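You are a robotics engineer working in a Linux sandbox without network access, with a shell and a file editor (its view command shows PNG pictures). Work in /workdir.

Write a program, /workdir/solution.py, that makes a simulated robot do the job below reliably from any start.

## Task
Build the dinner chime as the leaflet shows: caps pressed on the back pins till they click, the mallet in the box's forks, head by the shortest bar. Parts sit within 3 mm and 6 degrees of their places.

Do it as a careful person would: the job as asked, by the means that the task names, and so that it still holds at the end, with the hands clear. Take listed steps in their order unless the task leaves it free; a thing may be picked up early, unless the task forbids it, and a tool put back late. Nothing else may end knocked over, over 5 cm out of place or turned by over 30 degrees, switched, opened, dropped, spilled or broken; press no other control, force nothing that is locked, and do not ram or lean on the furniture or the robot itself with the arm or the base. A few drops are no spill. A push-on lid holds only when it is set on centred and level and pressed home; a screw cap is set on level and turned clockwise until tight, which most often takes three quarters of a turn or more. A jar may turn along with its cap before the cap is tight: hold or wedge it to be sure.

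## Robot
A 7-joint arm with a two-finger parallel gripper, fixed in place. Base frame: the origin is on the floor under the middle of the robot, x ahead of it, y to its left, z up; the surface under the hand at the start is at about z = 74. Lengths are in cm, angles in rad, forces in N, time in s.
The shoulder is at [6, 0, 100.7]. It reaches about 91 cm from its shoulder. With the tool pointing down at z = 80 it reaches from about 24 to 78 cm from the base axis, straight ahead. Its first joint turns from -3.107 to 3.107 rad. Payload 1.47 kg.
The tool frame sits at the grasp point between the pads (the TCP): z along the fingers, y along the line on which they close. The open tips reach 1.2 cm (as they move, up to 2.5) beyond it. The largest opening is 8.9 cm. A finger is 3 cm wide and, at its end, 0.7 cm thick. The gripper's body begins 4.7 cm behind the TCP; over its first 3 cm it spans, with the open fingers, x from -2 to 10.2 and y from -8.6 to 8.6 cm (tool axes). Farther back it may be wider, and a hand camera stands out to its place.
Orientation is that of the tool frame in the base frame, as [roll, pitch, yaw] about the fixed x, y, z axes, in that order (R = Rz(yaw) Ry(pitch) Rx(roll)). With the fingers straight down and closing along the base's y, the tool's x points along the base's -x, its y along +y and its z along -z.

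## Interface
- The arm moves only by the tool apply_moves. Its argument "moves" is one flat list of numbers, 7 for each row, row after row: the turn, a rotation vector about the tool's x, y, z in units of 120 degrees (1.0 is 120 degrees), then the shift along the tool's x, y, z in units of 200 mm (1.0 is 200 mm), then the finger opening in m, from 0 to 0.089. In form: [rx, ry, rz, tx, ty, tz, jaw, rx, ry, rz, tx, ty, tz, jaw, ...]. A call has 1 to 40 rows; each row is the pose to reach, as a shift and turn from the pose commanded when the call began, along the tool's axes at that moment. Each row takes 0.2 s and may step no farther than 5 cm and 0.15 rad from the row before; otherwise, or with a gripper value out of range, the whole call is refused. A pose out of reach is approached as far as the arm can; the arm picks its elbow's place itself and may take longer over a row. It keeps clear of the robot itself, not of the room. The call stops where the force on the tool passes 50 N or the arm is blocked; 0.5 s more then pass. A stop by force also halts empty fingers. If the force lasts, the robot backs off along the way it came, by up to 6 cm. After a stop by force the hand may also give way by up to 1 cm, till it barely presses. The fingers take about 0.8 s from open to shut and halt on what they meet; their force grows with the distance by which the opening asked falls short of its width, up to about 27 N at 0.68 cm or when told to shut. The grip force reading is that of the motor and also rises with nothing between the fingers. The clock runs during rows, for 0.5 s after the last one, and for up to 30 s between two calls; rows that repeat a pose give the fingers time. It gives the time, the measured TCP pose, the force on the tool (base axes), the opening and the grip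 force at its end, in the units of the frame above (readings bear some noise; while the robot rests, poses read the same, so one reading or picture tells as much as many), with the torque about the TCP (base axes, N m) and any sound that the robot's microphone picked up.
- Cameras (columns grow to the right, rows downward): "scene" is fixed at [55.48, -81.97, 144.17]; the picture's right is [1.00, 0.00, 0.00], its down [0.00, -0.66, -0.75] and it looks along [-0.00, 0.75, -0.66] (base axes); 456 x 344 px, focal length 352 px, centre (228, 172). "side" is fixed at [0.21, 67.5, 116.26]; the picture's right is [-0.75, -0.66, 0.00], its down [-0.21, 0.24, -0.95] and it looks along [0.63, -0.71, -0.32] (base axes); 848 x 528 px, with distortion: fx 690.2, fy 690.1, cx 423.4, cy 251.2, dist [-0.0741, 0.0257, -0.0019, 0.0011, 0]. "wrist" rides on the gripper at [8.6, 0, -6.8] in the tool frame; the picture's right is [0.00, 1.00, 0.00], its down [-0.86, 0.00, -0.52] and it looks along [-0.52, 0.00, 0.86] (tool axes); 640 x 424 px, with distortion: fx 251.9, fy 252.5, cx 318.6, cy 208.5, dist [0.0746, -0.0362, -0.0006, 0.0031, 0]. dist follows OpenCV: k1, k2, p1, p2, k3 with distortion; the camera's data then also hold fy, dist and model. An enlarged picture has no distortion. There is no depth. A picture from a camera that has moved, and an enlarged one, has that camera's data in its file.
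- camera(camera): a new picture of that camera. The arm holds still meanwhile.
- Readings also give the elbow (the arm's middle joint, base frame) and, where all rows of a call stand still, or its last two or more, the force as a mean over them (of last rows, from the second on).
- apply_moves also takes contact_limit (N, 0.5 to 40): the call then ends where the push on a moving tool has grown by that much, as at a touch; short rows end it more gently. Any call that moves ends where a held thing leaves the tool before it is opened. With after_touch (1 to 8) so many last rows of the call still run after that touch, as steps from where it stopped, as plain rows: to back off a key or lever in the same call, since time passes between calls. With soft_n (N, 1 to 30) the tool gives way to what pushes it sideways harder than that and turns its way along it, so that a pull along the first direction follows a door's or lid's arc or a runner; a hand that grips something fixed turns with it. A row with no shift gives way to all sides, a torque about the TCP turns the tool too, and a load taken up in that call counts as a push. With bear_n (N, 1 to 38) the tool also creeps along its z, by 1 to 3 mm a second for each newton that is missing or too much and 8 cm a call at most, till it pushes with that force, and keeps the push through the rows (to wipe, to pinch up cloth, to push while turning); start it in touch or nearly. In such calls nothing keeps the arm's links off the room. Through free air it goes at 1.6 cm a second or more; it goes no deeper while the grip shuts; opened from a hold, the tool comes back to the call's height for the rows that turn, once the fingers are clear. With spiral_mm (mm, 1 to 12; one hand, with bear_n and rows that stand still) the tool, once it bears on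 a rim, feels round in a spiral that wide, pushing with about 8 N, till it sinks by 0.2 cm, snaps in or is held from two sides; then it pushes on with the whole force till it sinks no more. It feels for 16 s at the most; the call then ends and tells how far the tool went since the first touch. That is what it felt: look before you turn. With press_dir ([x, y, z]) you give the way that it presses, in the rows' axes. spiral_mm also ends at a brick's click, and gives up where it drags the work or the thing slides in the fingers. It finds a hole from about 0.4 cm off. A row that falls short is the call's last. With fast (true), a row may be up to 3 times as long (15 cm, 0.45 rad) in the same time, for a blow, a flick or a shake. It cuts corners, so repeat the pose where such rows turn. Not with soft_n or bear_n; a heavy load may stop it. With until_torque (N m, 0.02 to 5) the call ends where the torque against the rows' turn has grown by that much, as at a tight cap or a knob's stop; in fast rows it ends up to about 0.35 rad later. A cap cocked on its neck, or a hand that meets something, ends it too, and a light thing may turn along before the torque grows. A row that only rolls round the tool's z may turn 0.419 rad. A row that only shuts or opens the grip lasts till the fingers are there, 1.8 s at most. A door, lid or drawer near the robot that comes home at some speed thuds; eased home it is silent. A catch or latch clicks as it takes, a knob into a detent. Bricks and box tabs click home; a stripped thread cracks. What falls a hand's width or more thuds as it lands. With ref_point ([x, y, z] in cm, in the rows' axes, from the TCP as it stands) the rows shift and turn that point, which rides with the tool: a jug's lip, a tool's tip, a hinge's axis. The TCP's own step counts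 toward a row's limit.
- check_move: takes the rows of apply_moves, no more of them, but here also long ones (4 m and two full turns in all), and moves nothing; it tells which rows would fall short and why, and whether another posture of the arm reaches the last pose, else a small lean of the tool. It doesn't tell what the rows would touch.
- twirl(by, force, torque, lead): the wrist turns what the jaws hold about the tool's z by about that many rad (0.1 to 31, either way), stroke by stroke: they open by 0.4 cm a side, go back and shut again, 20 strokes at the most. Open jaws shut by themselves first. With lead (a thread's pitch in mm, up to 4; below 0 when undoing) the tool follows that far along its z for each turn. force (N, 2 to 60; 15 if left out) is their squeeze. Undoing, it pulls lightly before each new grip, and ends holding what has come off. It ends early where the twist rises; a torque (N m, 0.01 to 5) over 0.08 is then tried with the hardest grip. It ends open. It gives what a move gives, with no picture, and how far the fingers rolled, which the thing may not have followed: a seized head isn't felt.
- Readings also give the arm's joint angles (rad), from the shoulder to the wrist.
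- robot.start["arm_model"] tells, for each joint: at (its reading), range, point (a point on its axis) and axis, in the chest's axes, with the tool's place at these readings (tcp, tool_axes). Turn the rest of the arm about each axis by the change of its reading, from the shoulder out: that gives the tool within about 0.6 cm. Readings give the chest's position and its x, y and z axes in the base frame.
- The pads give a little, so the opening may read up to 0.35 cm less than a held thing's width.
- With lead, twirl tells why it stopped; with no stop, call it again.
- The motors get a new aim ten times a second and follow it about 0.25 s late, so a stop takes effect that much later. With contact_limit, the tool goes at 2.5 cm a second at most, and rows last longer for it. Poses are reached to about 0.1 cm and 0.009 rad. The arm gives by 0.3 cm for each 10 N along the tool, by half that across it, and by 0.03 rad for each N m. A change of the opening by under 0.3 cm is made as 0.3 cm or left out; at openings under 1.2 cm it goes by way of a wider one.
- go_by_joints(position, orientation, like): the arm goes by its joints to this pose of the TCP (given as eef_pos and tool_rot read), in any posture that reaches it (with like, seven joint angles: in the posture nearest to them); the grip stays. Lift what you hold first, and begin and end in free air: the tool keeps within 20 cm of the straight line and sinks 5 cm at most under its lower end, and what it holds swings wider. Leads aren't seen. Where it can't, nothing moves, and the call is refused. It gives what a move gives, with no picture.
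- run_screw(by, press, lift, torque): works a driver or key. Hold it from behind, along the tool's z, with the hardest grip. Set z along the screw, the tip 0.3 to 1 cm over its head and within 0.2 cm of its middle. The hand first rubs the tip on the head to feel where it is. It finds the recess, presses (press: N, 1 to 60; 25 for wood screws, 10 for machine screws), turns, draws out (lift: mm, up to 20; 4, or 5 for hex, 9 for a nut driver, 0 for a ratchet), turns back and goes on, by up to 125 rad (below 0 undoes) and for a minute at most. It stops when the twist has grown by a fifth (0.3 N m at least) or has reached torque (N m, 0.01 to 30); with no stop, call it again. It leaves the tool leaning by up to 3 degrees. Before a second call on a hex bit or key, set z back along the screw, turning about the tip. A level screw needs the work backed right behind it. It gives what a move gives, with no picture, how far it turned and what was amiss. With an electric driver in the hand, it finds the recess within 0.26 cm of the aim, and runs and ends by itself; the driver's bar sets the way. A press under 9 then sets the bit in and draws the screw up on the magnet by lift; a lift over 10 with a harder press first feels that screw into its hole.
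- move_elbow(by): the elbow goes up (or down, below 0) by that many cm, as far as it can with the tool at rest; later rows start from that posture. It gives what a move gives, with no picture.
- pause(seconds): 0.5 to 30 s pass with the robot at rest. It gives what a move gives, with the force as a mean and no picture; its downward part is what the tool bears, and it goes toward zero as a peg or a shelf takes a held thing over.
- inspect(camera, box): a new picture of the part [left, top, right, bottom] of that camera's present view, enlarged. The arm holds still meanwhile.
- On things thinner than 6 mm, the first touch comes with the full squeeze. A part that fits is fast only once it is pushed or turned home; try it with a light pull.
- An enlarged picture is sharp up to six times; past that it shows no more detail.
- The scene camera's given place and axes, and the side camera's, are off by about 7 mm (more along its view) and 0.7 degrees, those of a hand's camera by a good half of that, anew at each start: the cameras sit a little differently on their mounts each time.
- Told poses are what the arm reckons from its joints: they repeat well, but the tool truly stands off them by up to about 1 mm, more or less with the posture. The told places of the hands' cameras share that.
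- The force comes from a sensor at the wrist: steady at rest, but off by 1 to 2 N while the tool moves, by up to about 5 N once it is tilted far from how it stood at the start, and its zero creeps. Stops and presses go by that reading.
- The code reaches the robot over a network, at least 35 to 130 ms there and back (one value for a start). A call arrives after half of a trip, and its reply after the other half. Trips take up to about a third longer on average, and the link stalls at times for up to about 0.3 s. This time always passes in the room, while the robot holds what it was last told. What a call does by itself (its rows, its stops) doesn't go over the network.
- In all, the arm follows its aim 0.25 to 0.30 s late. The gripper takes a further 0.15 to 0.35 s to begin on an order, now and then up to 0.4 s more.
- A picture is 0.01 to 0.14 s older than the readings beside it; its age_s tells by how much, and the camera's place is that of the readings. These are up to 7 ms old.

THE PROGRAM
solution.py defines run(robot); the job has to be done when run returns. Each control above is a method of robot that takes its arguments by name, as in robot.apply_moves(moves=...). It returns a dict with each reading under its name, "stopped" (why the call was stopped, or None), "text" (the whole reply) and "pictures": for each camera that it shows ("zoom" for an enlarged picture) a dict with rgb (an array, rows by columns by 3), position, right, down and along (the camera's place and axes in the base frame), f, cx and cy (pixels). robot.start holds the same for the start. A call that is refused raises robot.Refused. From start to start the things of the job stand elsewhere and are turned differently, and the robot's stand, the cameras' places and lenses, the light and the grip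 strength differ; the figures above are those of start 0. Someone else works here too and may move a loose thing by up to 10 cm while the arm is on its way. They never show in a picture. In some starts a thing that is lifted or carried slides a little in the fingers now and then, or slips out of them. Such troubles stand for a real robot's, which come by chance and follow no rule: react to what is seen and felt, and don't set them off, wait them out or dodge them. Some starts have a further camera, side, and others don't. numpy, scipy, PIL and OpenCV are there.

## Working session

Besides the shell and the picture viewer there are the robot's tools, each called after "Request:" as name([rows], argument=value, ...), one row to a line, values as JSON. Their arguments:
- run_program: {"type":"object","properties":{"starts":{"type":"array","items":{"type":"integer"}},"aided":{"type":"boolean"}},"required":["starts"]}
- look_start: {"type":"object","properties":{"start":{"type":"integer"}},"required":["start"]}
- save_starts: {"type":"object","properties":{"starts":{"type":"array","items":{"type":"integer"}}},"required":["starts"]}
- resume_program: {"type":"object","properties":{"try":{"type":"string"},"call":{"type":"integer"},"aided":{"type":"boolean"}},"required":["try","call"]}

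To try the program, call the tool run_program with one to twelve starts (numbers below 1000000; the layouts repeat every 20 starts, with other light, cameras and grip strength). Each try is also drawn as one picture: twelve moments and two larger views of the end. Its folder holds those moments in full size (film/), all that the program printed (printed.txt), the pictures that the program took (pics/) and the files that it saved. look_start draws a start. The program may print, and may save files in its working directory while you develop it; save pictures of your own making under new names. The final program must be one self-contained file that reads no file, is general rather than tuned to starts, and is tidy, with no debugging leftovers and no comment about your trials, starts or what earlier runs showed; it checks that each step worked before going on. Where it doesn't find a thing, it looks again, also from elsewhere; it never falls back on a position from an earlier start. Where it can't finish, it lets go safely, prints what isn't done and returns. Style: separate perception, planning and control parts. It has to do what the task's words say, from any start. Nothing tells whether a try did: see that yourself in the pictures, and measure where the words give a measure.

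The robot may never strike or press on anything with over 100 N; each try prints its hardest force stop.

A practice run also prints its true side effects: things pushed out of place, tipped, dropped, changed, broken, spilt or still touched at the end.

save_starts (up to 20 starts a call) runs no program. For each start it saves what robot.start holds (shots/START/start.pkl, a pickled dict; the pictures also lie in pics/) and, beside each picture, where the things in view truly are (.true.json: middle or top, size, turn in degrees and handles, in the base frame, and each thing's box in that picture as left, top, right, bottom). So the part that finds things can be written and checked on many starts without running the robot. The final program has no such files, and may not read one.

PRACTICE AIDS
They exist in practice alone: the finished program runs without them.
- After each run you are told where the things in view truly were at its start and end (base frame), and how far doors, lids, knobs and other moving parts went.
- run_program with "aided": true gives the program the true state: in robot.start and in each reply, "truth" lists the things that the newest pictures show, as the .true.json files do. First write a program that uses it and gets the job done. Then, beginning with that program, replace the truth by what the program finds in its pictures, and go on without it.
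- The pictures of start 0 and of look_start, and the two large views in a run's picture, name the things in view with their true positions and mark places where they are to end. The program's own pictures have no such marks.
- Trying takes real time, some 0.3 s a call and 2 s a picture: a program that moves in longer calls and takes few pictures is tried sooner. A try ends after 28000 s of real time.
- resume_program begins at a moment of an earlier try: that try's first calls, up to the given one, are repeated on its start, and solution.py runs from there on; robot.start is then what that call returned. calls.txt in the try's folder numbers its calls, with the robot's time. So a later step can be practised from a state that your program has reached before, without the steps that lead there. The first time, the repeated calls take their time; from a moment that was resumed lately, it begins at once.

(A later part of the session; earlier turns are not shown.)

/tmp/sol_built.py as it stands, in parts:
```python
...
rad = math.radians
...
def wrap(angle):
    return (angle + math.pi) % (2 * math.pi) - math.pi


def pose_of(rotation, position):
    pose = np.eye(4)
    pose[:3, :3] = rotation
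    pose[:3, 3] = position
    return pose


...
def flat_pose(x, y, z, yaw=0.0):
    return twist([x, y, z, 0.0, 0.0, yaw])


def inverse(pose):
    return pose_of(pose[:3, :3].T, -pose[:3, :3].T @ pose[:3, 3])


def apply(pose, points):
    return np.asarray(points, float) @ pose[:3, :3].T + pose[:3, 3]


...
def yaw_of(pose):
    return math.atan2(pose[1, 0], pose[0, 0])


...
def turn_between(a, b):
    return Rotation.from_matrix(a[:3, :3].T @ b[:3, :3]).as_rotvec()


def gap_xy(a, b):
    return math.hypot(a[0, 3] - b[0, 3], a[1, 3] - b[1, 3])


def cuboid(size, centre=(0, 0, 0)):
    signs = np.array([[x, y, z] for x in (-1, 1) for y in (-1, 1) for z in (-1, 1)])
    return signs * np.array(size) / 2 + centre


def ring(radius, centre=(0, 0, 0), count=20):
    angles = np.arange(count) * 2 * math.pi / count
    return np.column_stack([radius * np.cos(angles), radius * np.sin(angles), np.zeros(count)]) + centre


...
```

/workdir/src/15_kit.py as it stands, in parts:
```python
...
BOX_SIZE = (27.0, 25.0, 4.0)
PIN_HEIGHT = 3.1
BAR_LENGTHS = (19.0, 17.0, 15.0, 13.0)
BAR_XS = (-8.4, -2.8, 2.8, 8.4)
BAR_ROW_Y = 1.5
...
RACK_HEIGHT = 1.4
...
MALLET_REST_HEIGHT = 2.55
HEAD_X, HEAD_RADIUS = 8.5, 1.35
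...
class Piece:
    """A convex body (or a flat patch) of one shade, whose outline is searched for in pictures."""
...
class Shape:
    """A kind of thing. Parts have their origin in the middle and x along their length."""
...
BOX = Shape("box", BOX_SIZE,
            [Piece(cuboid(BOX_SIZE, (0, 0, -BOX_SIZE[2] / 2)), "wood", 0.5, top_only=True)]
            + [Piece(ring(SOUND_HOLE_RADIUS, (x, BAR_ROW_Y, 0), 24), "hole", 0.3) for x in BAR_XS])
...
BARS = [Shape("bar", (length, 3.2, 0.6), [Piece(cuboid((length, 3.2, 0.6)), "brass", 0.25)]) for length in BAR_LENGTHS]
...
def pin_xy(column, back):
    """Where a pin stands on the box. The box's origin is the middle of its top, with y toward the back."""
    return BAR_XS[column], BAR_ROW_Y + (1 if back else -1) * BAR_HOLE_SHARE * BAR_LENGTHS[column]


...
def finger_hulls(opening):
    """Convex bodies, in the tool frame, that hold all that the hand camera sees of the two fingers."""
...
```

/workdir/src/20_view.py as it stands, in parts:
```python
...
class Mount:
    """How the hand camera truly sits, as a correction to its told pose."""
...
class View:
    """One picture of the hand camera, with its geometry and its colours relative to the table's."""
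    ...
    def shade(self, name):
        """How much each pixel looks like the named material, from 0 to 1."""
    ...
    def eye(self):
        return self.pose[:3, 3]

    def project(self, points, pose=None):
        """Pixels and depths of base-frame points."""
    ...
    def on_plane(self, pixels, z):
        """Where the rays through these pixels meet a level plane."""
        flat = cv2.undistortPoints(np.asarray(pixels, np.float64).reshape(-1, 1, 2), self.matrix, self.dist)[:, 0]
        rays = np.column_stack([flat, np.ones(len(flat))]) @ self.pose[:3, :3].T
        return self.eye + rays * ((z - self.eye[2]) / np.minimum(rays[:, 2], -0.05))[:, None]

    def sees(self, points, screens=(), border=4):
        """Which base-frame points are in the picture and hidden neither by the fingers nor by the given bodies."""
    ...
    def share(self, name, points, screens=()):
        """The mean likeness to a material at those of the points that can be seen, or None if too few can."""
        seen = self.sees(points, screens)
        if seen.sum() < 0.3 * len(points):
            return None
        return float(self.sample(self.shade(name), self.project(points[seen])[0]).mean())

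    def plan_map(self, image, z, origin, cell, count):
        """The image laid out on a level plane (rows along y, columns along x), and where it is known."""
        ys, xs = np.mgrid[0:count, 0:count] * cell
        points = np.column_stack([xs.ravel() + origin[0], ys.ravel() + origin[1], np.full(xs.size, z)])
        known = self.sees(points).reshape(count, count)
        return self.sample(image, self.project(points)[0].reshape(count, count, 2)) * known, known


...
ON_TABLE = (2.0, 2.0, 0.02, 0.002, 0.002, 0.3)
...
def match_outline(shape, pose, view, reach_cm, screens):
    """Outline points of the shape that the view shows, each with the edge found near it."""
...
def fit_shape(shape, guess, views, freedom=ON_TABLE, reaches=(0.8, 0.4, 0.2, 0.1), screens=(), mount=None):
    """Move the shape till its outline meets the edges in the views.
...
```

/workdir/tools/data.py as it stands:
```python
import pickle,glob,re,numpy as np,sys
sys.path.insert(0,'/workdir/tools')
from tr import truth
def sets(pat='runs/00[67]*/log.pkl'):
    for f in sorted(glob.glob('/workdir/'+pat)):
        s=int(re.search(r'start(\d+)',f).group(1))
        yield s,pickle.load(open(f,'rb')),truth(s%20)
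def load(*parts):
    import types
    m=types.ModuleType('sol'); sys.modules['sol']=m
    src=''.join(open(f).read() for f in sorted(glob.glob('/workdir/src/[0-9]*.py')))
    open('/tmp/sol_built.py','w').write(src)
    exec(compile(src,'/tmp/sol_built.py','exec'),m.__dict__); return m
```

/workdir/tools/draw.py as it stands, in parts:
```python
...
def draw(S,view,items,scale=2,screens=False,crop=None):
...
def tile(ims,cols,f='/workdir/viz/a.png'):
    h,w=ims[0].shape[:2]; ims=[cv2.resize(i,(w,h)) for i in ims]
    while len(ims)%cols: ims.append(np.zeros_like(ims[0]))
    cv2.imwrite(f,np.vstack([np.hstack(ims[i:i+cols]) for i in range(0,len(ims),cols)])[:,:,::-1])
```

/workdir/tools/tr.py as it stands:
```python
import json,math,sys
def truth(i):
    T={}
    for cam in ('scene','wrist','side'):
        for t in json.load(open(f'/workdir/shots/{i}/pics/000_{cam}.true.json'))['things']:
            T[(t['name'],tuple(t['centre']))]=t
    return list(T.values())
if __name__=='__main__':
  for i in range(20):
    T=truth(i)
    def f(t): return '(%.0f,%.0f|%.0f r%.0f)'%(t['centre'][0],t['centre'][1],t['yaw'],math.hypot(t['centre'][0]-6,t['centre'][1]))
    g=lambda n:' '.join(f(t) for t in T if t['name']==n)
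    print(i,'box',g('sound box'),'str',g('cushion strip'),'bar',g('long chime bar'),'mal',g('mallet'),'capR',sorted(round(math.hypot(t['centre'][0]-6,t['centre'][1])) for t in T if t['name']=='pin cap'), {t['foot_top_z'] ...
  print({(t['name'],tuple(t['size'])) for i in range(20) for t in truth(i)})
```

View /workdir/viz/a.png

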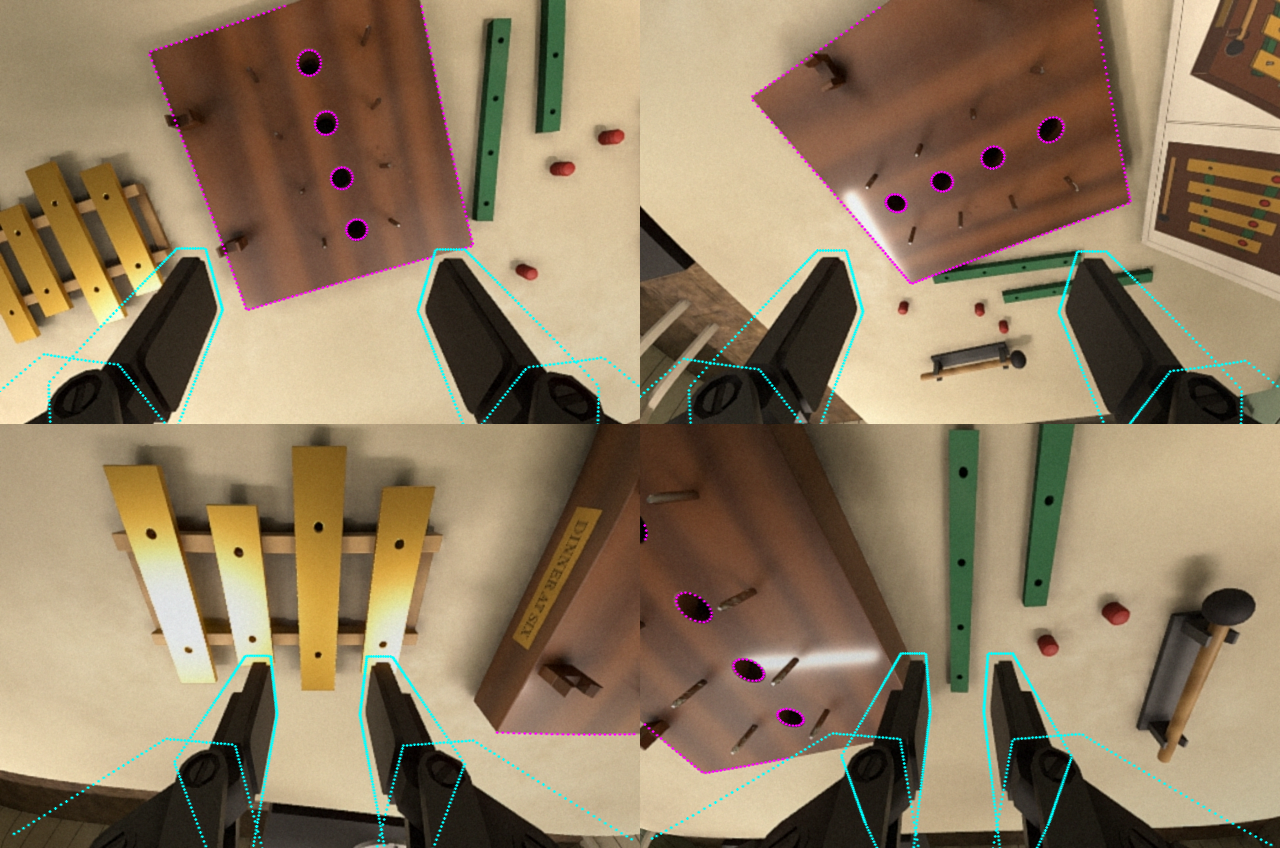

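```bash
cd /workdir; sed -i 's/^PIN_HEIGHT = 3.1/BOX_HEIGHT = 4.3\nPIN_HEIGHT = 2.8/' src/15_kit.py; sed -i 's/^MOUNT_SPREAD = .*/MOUNT_SPREAD = np.array([0.3, 0.3, 0.6, 0.008, 0.008, 0.008])/' src/20_view.py
cat > src/25_detect.py <<'E'

# ---------------------------------------------------------------------------------------------------------------------
# Perception: finding things
# ---------------------------------------------------------------------------------------------------------------------

SHOULDER = np.array([6.0, 0.0, 100.7])
FARTHEST = 93.0
SHADE_OF = {"strip": "green", "bar": "gold", "cap": "red", "mallet": "tan"}


@dataclass
class Blob:
    """A patch of one shade, laid out on a level plane."""
    centre: np.ndarray
    yaw: float
    length: float
    width: float
    area: float
    whole: bool


def radius_of(point):
    return math.hypot(point[0] - SHOULDER[0], point[1] - SHOULDER[1])


def azimuth_of(point):
    return math.atan2(point[1] - SHOULDER[1], point[0] - SHOULDER[0])


def find_blobs(view, shade, z, least_pixels=12):
    _, labels, stats, _ = cv2.connectedComponentsWithStats((view.shade(shade) > 0.5).astype(np.uint8), connectivity=4)
    blobs = []
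    for label in np.flatnonzero(stats[:, cv2.CC_STAT_AREA] >= least_pixels):
        if label == 0:
            continue
        contours, _ = cv2.findContours((labels == label).astype(np.uint8), cv2.RETR_EXTERNAL, cv2.CHAIN_APPROX_NONE)
        points = view.on_plane(max(contours, key=len)[:, 0], z)
        flat = points[:, :2].astype(np.float32)
        (x, y), (a, b), degrees = cv2.minAreaRect(flat)
        if radius_of((x, y)) > FARTHEST:
            continue
        pixel = np.linalg.norm(np.array([x, y, z]) - view.eye) / view.focal
        blobs.append(Blob(np.array([x, y, z]), rad(degrees) + (0 if a >= b else math.pi / 2), max(a, b) + pixel,
                          min(a, b) + pixel, cv2.contourArea(flat), bool(view.sees(points, border=1).all())))
    return blobs


def resting_height(shape):
    """How far a part's middle stands over the table where the kit lays it out."""
    return {"bar": RACK_HEIGHT + 0.3, "mallet": MALLET_REST_HEIGHT}.get(shape.kind, shape.size[2] / 2)


def guess_parts(view, shape, z):
    """Rough poses of the things in the view that may be this part, were its middle at this height."""
    guesses = []
    length, width, height = shape.size
    for blob in find_blobs(view, SHADE_OF[shape.kind], z):
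        slant = np.linalg.norm(blob.centre[:2] - view.eye[:2]) / (view.eye[2] - z)
        pose = flat_pose(*blob.centre, blob.yaw)
        if shape.kind == "cap":
            if 0.9 < blob.width < 2.6 and blob.length < 2.6 + 2.5 * slant:
                guesses.append(pose)
        elif shape.kind == "mallet":
            if 13.5 < blob.length < 19.5 and blob.width < 2.2 + slant:
                for flip in (0.0, math.pi):
                    turned = pose @ flat_pose(0, 0, 0, flip) @ flat_pose(length / 2 - blob.length / 2, 0, 0)
                    if (view.share("dark", apply(turned, ring(0.6, (HEAD_X, 0, 0), 8))) or 0) > 0.4:
                        guesses.append(turned)
        elif abs(blob.length - length - 0.3 * slant) < (1.0 if shape.kind == "bar" else 2.0) \
                and 0.6 * width < blob.width < width + 0.8 + 1.3 * height * slant:
            guesses.append(pose)
    return guesses


def fit_lying(shape, guess, views, reaches=(0.8, 0.4, 0.2, 0.1)):
    """The pose of a part that lies level at the guess's height."""
    freedom = ON_TABLE[:5] + (0.002,) if shape.kind == "cap" else ON_TABLE
    return fit_shape(shape, guess, views, freedom, reaches)


def find_parts(view, shape, z):
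    fits = [fit_lying(shape, guess, [view]) for guess in guess_parts(view, shape, z)]
    return [fit for fit in fits if fit.support > 0.6 and fit.seen > 0.6]


def frame_template(yaw, cell):
    """Positive just inside the box's outline and negative just outside of it."""
    half = math.ceil(21.5 / cell)
    ys, xs = np.mgrid[-half:half + 1, -half:half + 1] * cell
    u, v = xs * math.cos(yaw) + ys * math.sin(yaw), ys * math.cos(yaw) - xs * math.sin(yaw)
    out = np.maximum(np.abs(u) - BOX_SIZE[0] / 2, np.abs(v) - BOX_SIZE[1] / 2)
    inner, outer = (out < 0) & (out > -2.0), (out > 0) & (out < 2.0)
    return (inner / inner.sum() - outer / outer.sum()).astype(np.float32)


def find_box(view, top_z, yaw_hint=None):
    """The box's pose from one view. The sound holes tell its front from its back unless a rough turn is known."""
    cell, count = 0.5, 220
    origin = view.eye[:2] - cell * count / 2
    wood, known = view.plan_map(view.shade("wood") - 0.5, top_z, origin, cell, count)
    best = (0.0, None)
    for yaw in np.radians(np.arange(0, 180, 4)):
        template = frame_template(yaw, cell)
        _, score, _, (column, row) = cv2.minMaxLoc(cv2.matchTemplate(wood, template, cv2.TM_CCORR))
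        if score > best[0]:
            x, y = origin + (np.array([column, row]) + len(template) // 2) * cell
            best = (score, flat_pose(x, y, top_z, yaw))
    if best[0] < 0.45:
        return None
    guesses = [best[1] @ flat_pose(0, 0, 0, k * math.pi / 2) for k in range(4)]
    if yaw_hint is not None:
        guesses = [min(guesses, key=lambda guess: abs(wrap(yaw_of(guess) - yaw_hint)))]
    fits = [fit_shape(BOX, guess, [view], (2.0, 2.0, 0.5, 0.01, 0.01, 0.1), (1.8, 1.0, 0.6, 0.3)) for guess in guesses]
    if yaw_hint is None:
        holes = np.vstack([ring(0.5, (x, BAR_ROW_Y, 0), 6) for x in BAR_XS])
        fits = [fit for fit in fits if (view.share("hole", apply(fit.pose, holes)) or 0) > 0.7]
    if not fits:
        return None
    fit = max(fits, key=lambda fit: fit.support)
    fit.pose = flat_pose(*fit.pose[:2, 3], top_z, yaw_of(fit.pose))
    return fit

E
cat > /tmp/det.py <<'E'
import sys; sys.path.insert(0,'/workdir/tools')
from data import *; from draw import *
import time
S=load(); np.set_printoptions(precision=2,suppress=True,linewidth=170)
res={}; E={}
for s,L,T in sets():
    m=S.Mount(); V=[S.View(p,S.pose_of(p['R'],p['tcp']),p['opening'],m) for p in L]
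    t=[t for t in T if t['name']=='sound box'][0]; g=S.flat_pose(*t['centre'][:2],78.3,np.radians(t['yaw']))
    t0=time.time(); o=[]
    for v in V[:3]:
        f=S.find_box(v,78.3); o.append('-' if f is None else '%.1f/%.0f/%.2f/%.2f'%(S.gap_xy(f.pose,g),np.degrees(S.yaw_of(S.inverse(g)@f.pose)),f.support,f.seen))
    W=[v for v,p in zip(V,L) if p['tag']=='box' or p['tag']=='survey' and np.linalg.norm(v.eye[:2]-g[:2,3])<25]
    f=S.fit_shape(S.BOX,g,W,freedom=(2,2,.05,.002,.002,.2),reaches=(1.5,1,.8,.5,.3,.15,.1),mount=m)
    for v in W[-3:]:
        (P,q,n,st,w),_=S.match_outline(S.BOX,f.pose,v,.1,()); px,d=v.project(S.apply(f.pose,P)); r=((q-px)*n).sum(1)*d/v.focal
        for k,mk in (('x',abs(P[:,0])>13.49),('y',abs(P[:,1])>12.49),('hole',(abs(P[:,0])<12)&(abs(P[:,1])<5))): res.setdefault(k,[]).extend(r[mk&(st>.2)])
    names={'cushion strip':S.STRIP,'pin cap':S.CAP,'mallet':S.MALLET,'longest chime bar':S.BARS[0],'long chime bar':S.BARS[1],'short chime bar':S.BARS[2],'shortest chime bar':S.BARS[3]}
    line=[]
    for nme,sh in names.items():
        tt=[t for t in T if t['name']==nme]; cnt=[0]*len(tt)
        for i,v in enumerate(V[:3]):
            for q in S.find_parts(v,sh,74+S.resting_height(sh)):
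                d=[np.linalg.norm(q.pose[:2,3]-t['centre'][:2]) for t in tt]; k=int(np.argmin(d))
                if d[k]<1.5: cnt[k]+=1; E.setdefault(sh.kind,[]).append((d[k],q.support))
                else: line.append('FALSE %s v%d %s %.2f'%(nme,i,q.pose[:2,3],q.support))
        line.append(sh.kind+''.join(map(str,cnt)))
    for v,p in zip(V[6:],L[6:]):
        sh=names[p['tag']]; t=min([t for t in T if t['name']==p['tag']],key=lambda t:np.hypot(t['centre'][0]-6,t['centre'][1]))
        g2=S.flat_pose(*t['centre'][:2],74+S.resting_height(sh),np.radians(t['yaw']+(90 if sh.kind=='bar' else 0)))
        q=S.fit_lying(sh,g2@S.flat_pose(.3,.3,0,.02),[v]); E.setdefault('near'+sh.kind,[]).append((S.gap_xy(q.pose,g2),q.support))
    print(s,'%.2f'%f.support,o,' '.join(line))
print({k:(np.median(v).round(3),len(v)) for k,v in res.items()})
for k,v in E.items(): v=np.array(v); print(k,np.median(v,0),v[:,0].max().round(2),v[:,1].min().round(2))
E
time python3 /tmp/det.py
```

```text
22 0.99 ['0.2/-0/0.99/0.93', '0.3/-0/1.00/0.96', '-'] strip12 cap1122 mallet1 bar3 bar2 bar3 bar3
28 0.99 ['-', '0.3/-0/0.99/0.95', '0.3/-0/1.00/0.97'] strip21 cap2222 mallet1 bar3 bar3 bar3 bar3
31 0.98 ['0.3/-0/0.95/0.70', '0.1/-1/0.99/0.91', '-'] strip33 cap2332 mallet2 bar1 bar0 bar1 FALSE shortest chime bar v0 [52.51 33.53] 0.90 FALSE shortest chime bar v1 [52.52 33.53] 1.00 bar1
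37 0.88 ['-', '0.7/0/0.97/0.90', '0.4/0/0.96/0.89'] strip13 cap3333 mallet2 bar0 bar1 FALSE short chime bar v2 [54.32 33.07] 0.90 bar0 bar0
21 0.99 ['0.6/0/0.98/0.90', '0.5/0/0.99/0.92', '-'] strip13 cap2332 mallet2 bar2 bar2 bar2 bar2
23 0.98 ['0.1/1/0.98/0.78', '0.4/1/1.00/0.92', '-'] strip13 cap3333 mallet2 bar2 bar2 bar1 bar2
24 0.97 ['0.2/-0/1.00/1.00', '0.5/-0/0.86/1.00', '-'] strip21 cap2221 mallet1 bar3 bar3 bar3 bar3
26 0.98 ['0.3/0/0.96/0.82', '0.3/-0/0.99/0.91', '-'] strip22 cap3333 mallet2 bar1 bar2 bar1 bar2
32 0.98 ['0.4/0/0.97/0.80', '0.3/0/0.99/0.93', '-'] strip32 cap1333 mallet2 bar2 bar2 bar2 bar2
33 0.99 ['0.3/0/1.00/0.92', '0.5/0/1.00/0.93', '-'] strip23 cap1332 mallet1 bar2 bar2 bar2 bar2
34 0.98 ['0.3/0/1.00/1.00', '0.1/0/0.92/1.00', '-'] strip02 cap2222 mallet1 bar3 bar3 bar3 bar3
35 0.98 ['-', '0.7/-0/0.99/0.92', '0.5/-0/0.97/0.79'] strip22 cap3233 mallet2 bar2 bar2 bar2 bar2
{'x': (np.float64(0.002), 2421), 'y': (np.float64(-0.004), 2771), 'hole': (np.float64(-0.011), 3309)}
strip [0.12 1.  ] 0.7 0.85
cap [0.12 1.  ] 1.14 0.8
mallet [0.14 0.95] 0.67 0.83
bar [0.13 0.97] 0.73 0.75
nearbar [0.11 1.  ] 0.19 0.97
nearstrip [0.11 1.  ] 0.28 0.88
nearcap [0.1 1. ] 0.23 1.0
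nearmallet [0.09 0.96] 0.39 0.92
real	0m15.079s
user	0m18.794s
sys	0m0.562s
```

```bash
cd /workdir; cat > /tmp/v.py <<'E'
import sys; sys.path.insert(0,'/workdir/tools')
from data import *; from draw import *
S=load(); ims=[]
for s,L,T in sets():
    if s not in (31,37): continue
    m=S.Mount(); V=[S.View(p,S.pose_of(p['R'],p['tcp']),p['opening'],m) for p in L]
    v=V[0] if s==31 else V[2]
    ims.append(v.rgb.astype(np.uint8)); ims.append((np.dstack([v.shade('brass'),v.shade('gold'),v.shade('table')*.5])*255).astype(np.uint8))
    if s==37:
        t=[t for t in T if t['name']=='sound box'][0]; g=S.flat_pose(*t['centre'][:2],78.3,np.radians(t['yaw']))
        W=[v for v,p in zip(V,L) if p['tag']=='box' or p['tag']=='survey' and np.linalg.norm(v.eye[:2]-g[:2,3])<25]
        f=S.fit_shape(S.BOX,g,W,freedom=(2,2,.05,.002,.002,.2),reaches=(1.5,1,.8,.5,.3,.15,.1),mount=m)
        for v in W:
            q=S.fit_shape(S.BOX,f.pose,[v],freedom=(1,1,1,.05,.05,.1),reaches=(.4,.2,.1)); print(q.support,q.error,(S.inverse(f.pose)@q.pose)[:3,3].round(2),np.degrees(S.turn_between(f.pose,q.pose)).round(2))
        print([p['age_s'] for p in L])
tile(ims,2)
E
python3 /tmp/v.py
```

```text
0.9785129925538519 0.3561482758790585 [ 0.14 -0.05 -0.28] [-0.05 -0.02  0.12]
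0.9566952586078661 0.3546906470707265 [-0.18 -0.09 -0.22] [ 0.21 -0.1   0.04]
0.9695687412204419 0.325728499288167 [-0.09  0.04 -0.01] [-0.36  0.02 -0.01]
0.9781069556624197 0.31050760686634943 [ 0.06  0.11 -0.11] [ 0.13 -0.16  0.16]
0.9589817982866439 0.3625336152561725 [ 0.02 -0.01  0.04] [-0.11  0.18 -0.03]
[0.132, 0.107, 0.115, 0.114, 0.123, 0.132, 0.114, 0.106, 0.114, 0.135]
```

View /workdir/viz/a.png

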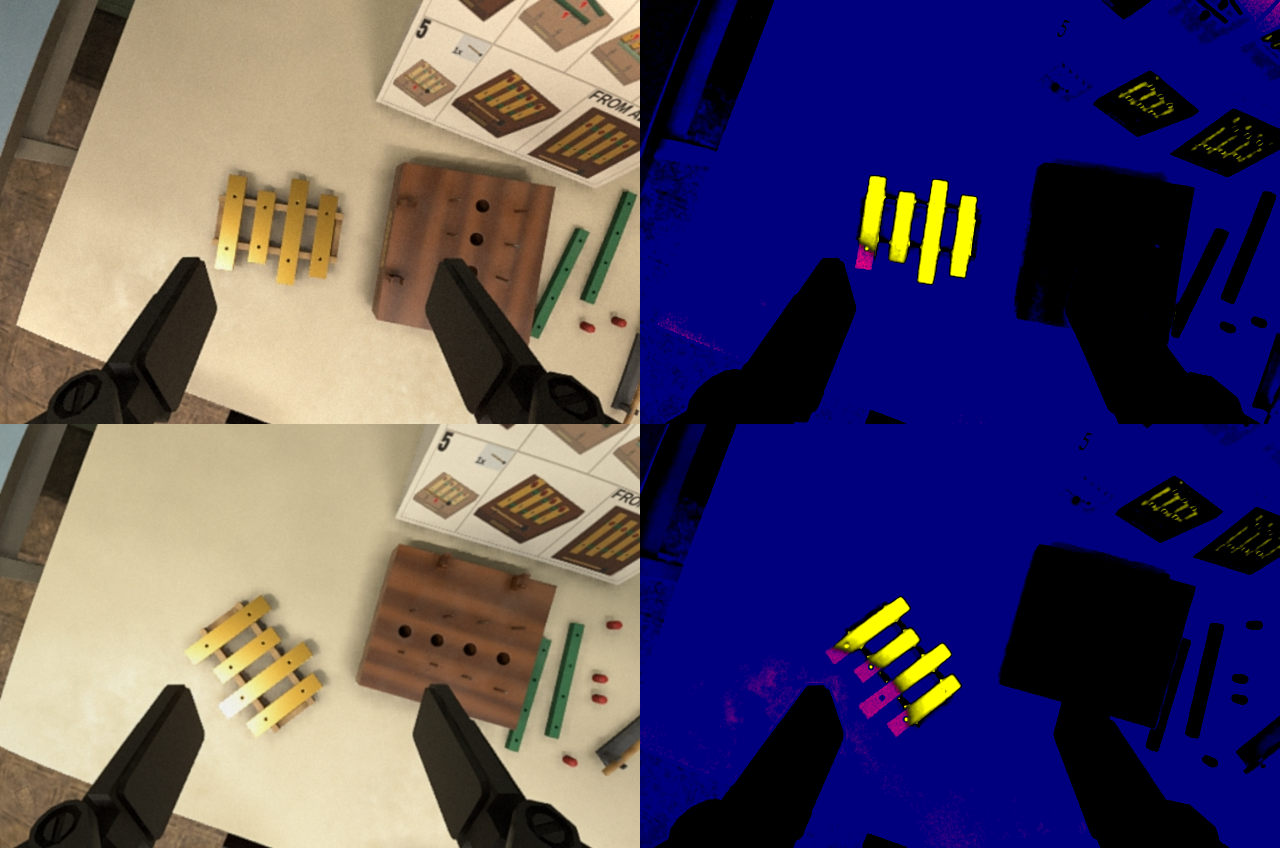

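```bash
cd /workdir; cat > /tmp/v.py <<'E'
import sys; sys.path.insert(0,'/workdir/tools')
from data import *; from draw import *
import json
S=load(); np.set_printoptions(precision=2,suppress=True,linewidth=170)
print({tuple(pickle.load(open(f'/workdir/shots/{i}/start.pkl','rb'))['chest position'][2:]) for i in range(20)},{tuple(pickle.load(open(f'/workdir/shots/{i}/start.pkl','rb'))['arm_model']['point'][0]) for i in range(20)})
print([t for p in pickle.load(open('/workdir/runs/005_start0/log.pkl','rb')) for t in p['truth'] if t['name']=='leaflet'][:1])
LF={22:(69.1,-66.2,-126),24:(68.8,-67.7,-130)}
for s,L,T in sets():
    m=S.Mount(); V=[S.View(p,S.pose_of(p['R'],p['tcp']),p['opening'],m) for p in L[:3]]
    t=[t for t in T if t['name']=='sound box'][0]
    for i,v in enumerate(V):
        v._shades['x']=cv2.morphologyEx(((v.light<0.62)&(v.redness>0.08)).astype(np.float32),cv2.MORPH_CLOSE,np.ones((5,5)))
        S.FARTHEST=110
        B=[b for b in S.find_blobs(v,'x',79.5,400) if 6<b.width and b.length<19 and b.whole and np.linalg.norm(b.centre[:2]-t['centre'][:2])>15 and S.radius_of(b.centre)>70]
        if s in LF and B: F=S.inverse(S.flat_pose(*LF[s][:2],74,np.radians(LF[s][2]))); print(s,i,[(S.apply(F,b.centre)[:2],round(b.length,1),round(b.width,1)) for b in B])
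        elif B and s in (31,37,33,35): print(s,i,[(b.centre[:2],round(b.length,1),round(b.width,1)) for b in B])
# run 004: pins, forks
m=S.Mount(); V={}
for f in sorted(glob.glob('/workdir/runs/004_start0/pics/0*.json'))[3:]:
    p=json.load(open(f)); p['rgb']=cv2.imread(f[:-4]+'png')[:,:,::-1]; V[f.split('/')[-1][:-5]]=S.View(p,S.flat_pose(0,0,300),8.9,m)
NOM=S.pose_of(S.Rotation.from_matrix(np.array([[0,1,0],[-.8563,0,-.5165],[-.5165,0,.8563]]).T).as_matrix(),[8.6,0,-6.8])
for v in V.values(): v.screens=[S.apply(v.told@S.inverse(NOM),h) for h in S.finger_hulls(8.9)]
f=S.fit_shape(S.BOX,S.flat_pose(64.3,-3.7,78.3,-np.pi/2),[v for k,v in V.items() if 'wrist' in k],freedom=(2,2,1,.002,.002,.2),reaches=(1.2,.8,.5,.3,.15,.1),mount=m); print(f.pose[:3,3],f.support,f.error)
for k in ('007_zoom','014_zoom','021_zoom','029_zoom'):
    q=S.fit_shape(S.BOX,f.pose,[V[k]],reaches=(.2,.1,.05)); print(k,(q.pose-f.pose)[:2,3]*10,q.support)
items=[(S.Shape('',0,[S.Piece(np.vstack([S.ring(.25,(*S.pin_xy(c,b),0)),S.ring(.25,(*S.pin_xy(c,b),2.4)),S.ring(.1,(*S.pin_xy(c,b),2.8))]),'',.25) for c in range(4) for b in (0,1)]+[S.Piece(S.cuboid((1,2.3,2.8),(x,-10.92,1.4)),'',.25) for x in (-6.47,6.03)]),f.pose)]
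tile([draw(S,V[k],items,1) for k in ('007_zoom','021_zoom','028_zoom','046_zoom')],2)
E
python3 /tmp/v.py
```

```text
{(100.7,), (100.69,), (100.72,), (100.71,), (100.68,)} {(6.0, 0.0, 0.0)}
[{'name': 'leaflet', 'centre': [94.4, -19.2, 87.3], 'size': [42.0, 19.3, 26.5], 'yaw': -83.0, 'tilt': 0, 'foot_top_z': [74.0, 100.5]}]
22 0 [(array([-2.56, -5.34]), np.float64(12.6), np.float64(9.5))]
22 1 [(array([-1.37, -5.06]), np.float64(15.6), np.float64(9.6))]
31 0 [(array([84.39, -3.68]), np.float64(14.3), np.float64(10.2))]
31 1 [(array([ 83.65, -17.17]), np.float64(12.8), np.float64(10.9)), (array([84.83, -1.31]), np.float64(13.7), np.float64(8.2))]
37 1 [(array([89.63, -4.64]), np.float64(13.3), np.float64(9.4))]
37 2 [(array([88.87, -6.89]), np.float64(15.4), np.float64(9.9))]
24 0 [(array([-2.8, -5.6]), np.float64(12.6), np.float64(9.3))]
24 1 [(array([-2.22, -6.35]), np.float64(14.8), np.float64(9.6))]
33 0 [(array([87.76,  1.25]), np.float64(13.4), np.float64(10.4))]
33 1 [(array([88.1,  3.6]), np.float64(13.9), np.float64(8.6))]
35 1 [(array([ 86.44, -10.88]), np.float64(12.6), np.float64(11.3)), (array([86.05,  4.67]), np.float64(13.7), np.float64(8.4))]
35 2 [(array([85.88,  2.16]), np.float64(13.8), np.float64(9.8))]
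[64.31 -3.76 78.33] 0.9799139013921272 0.3442253633057601
007_zoom [-0.4  -0.71] 0.8378378378378378
014_zoom [-0.02  0.16] 0.8873239436619719
021_zoom [0.28 0.01] 0.8289473684210527
029_zoom [-0.09  0.17] 0.8785046728971962
```

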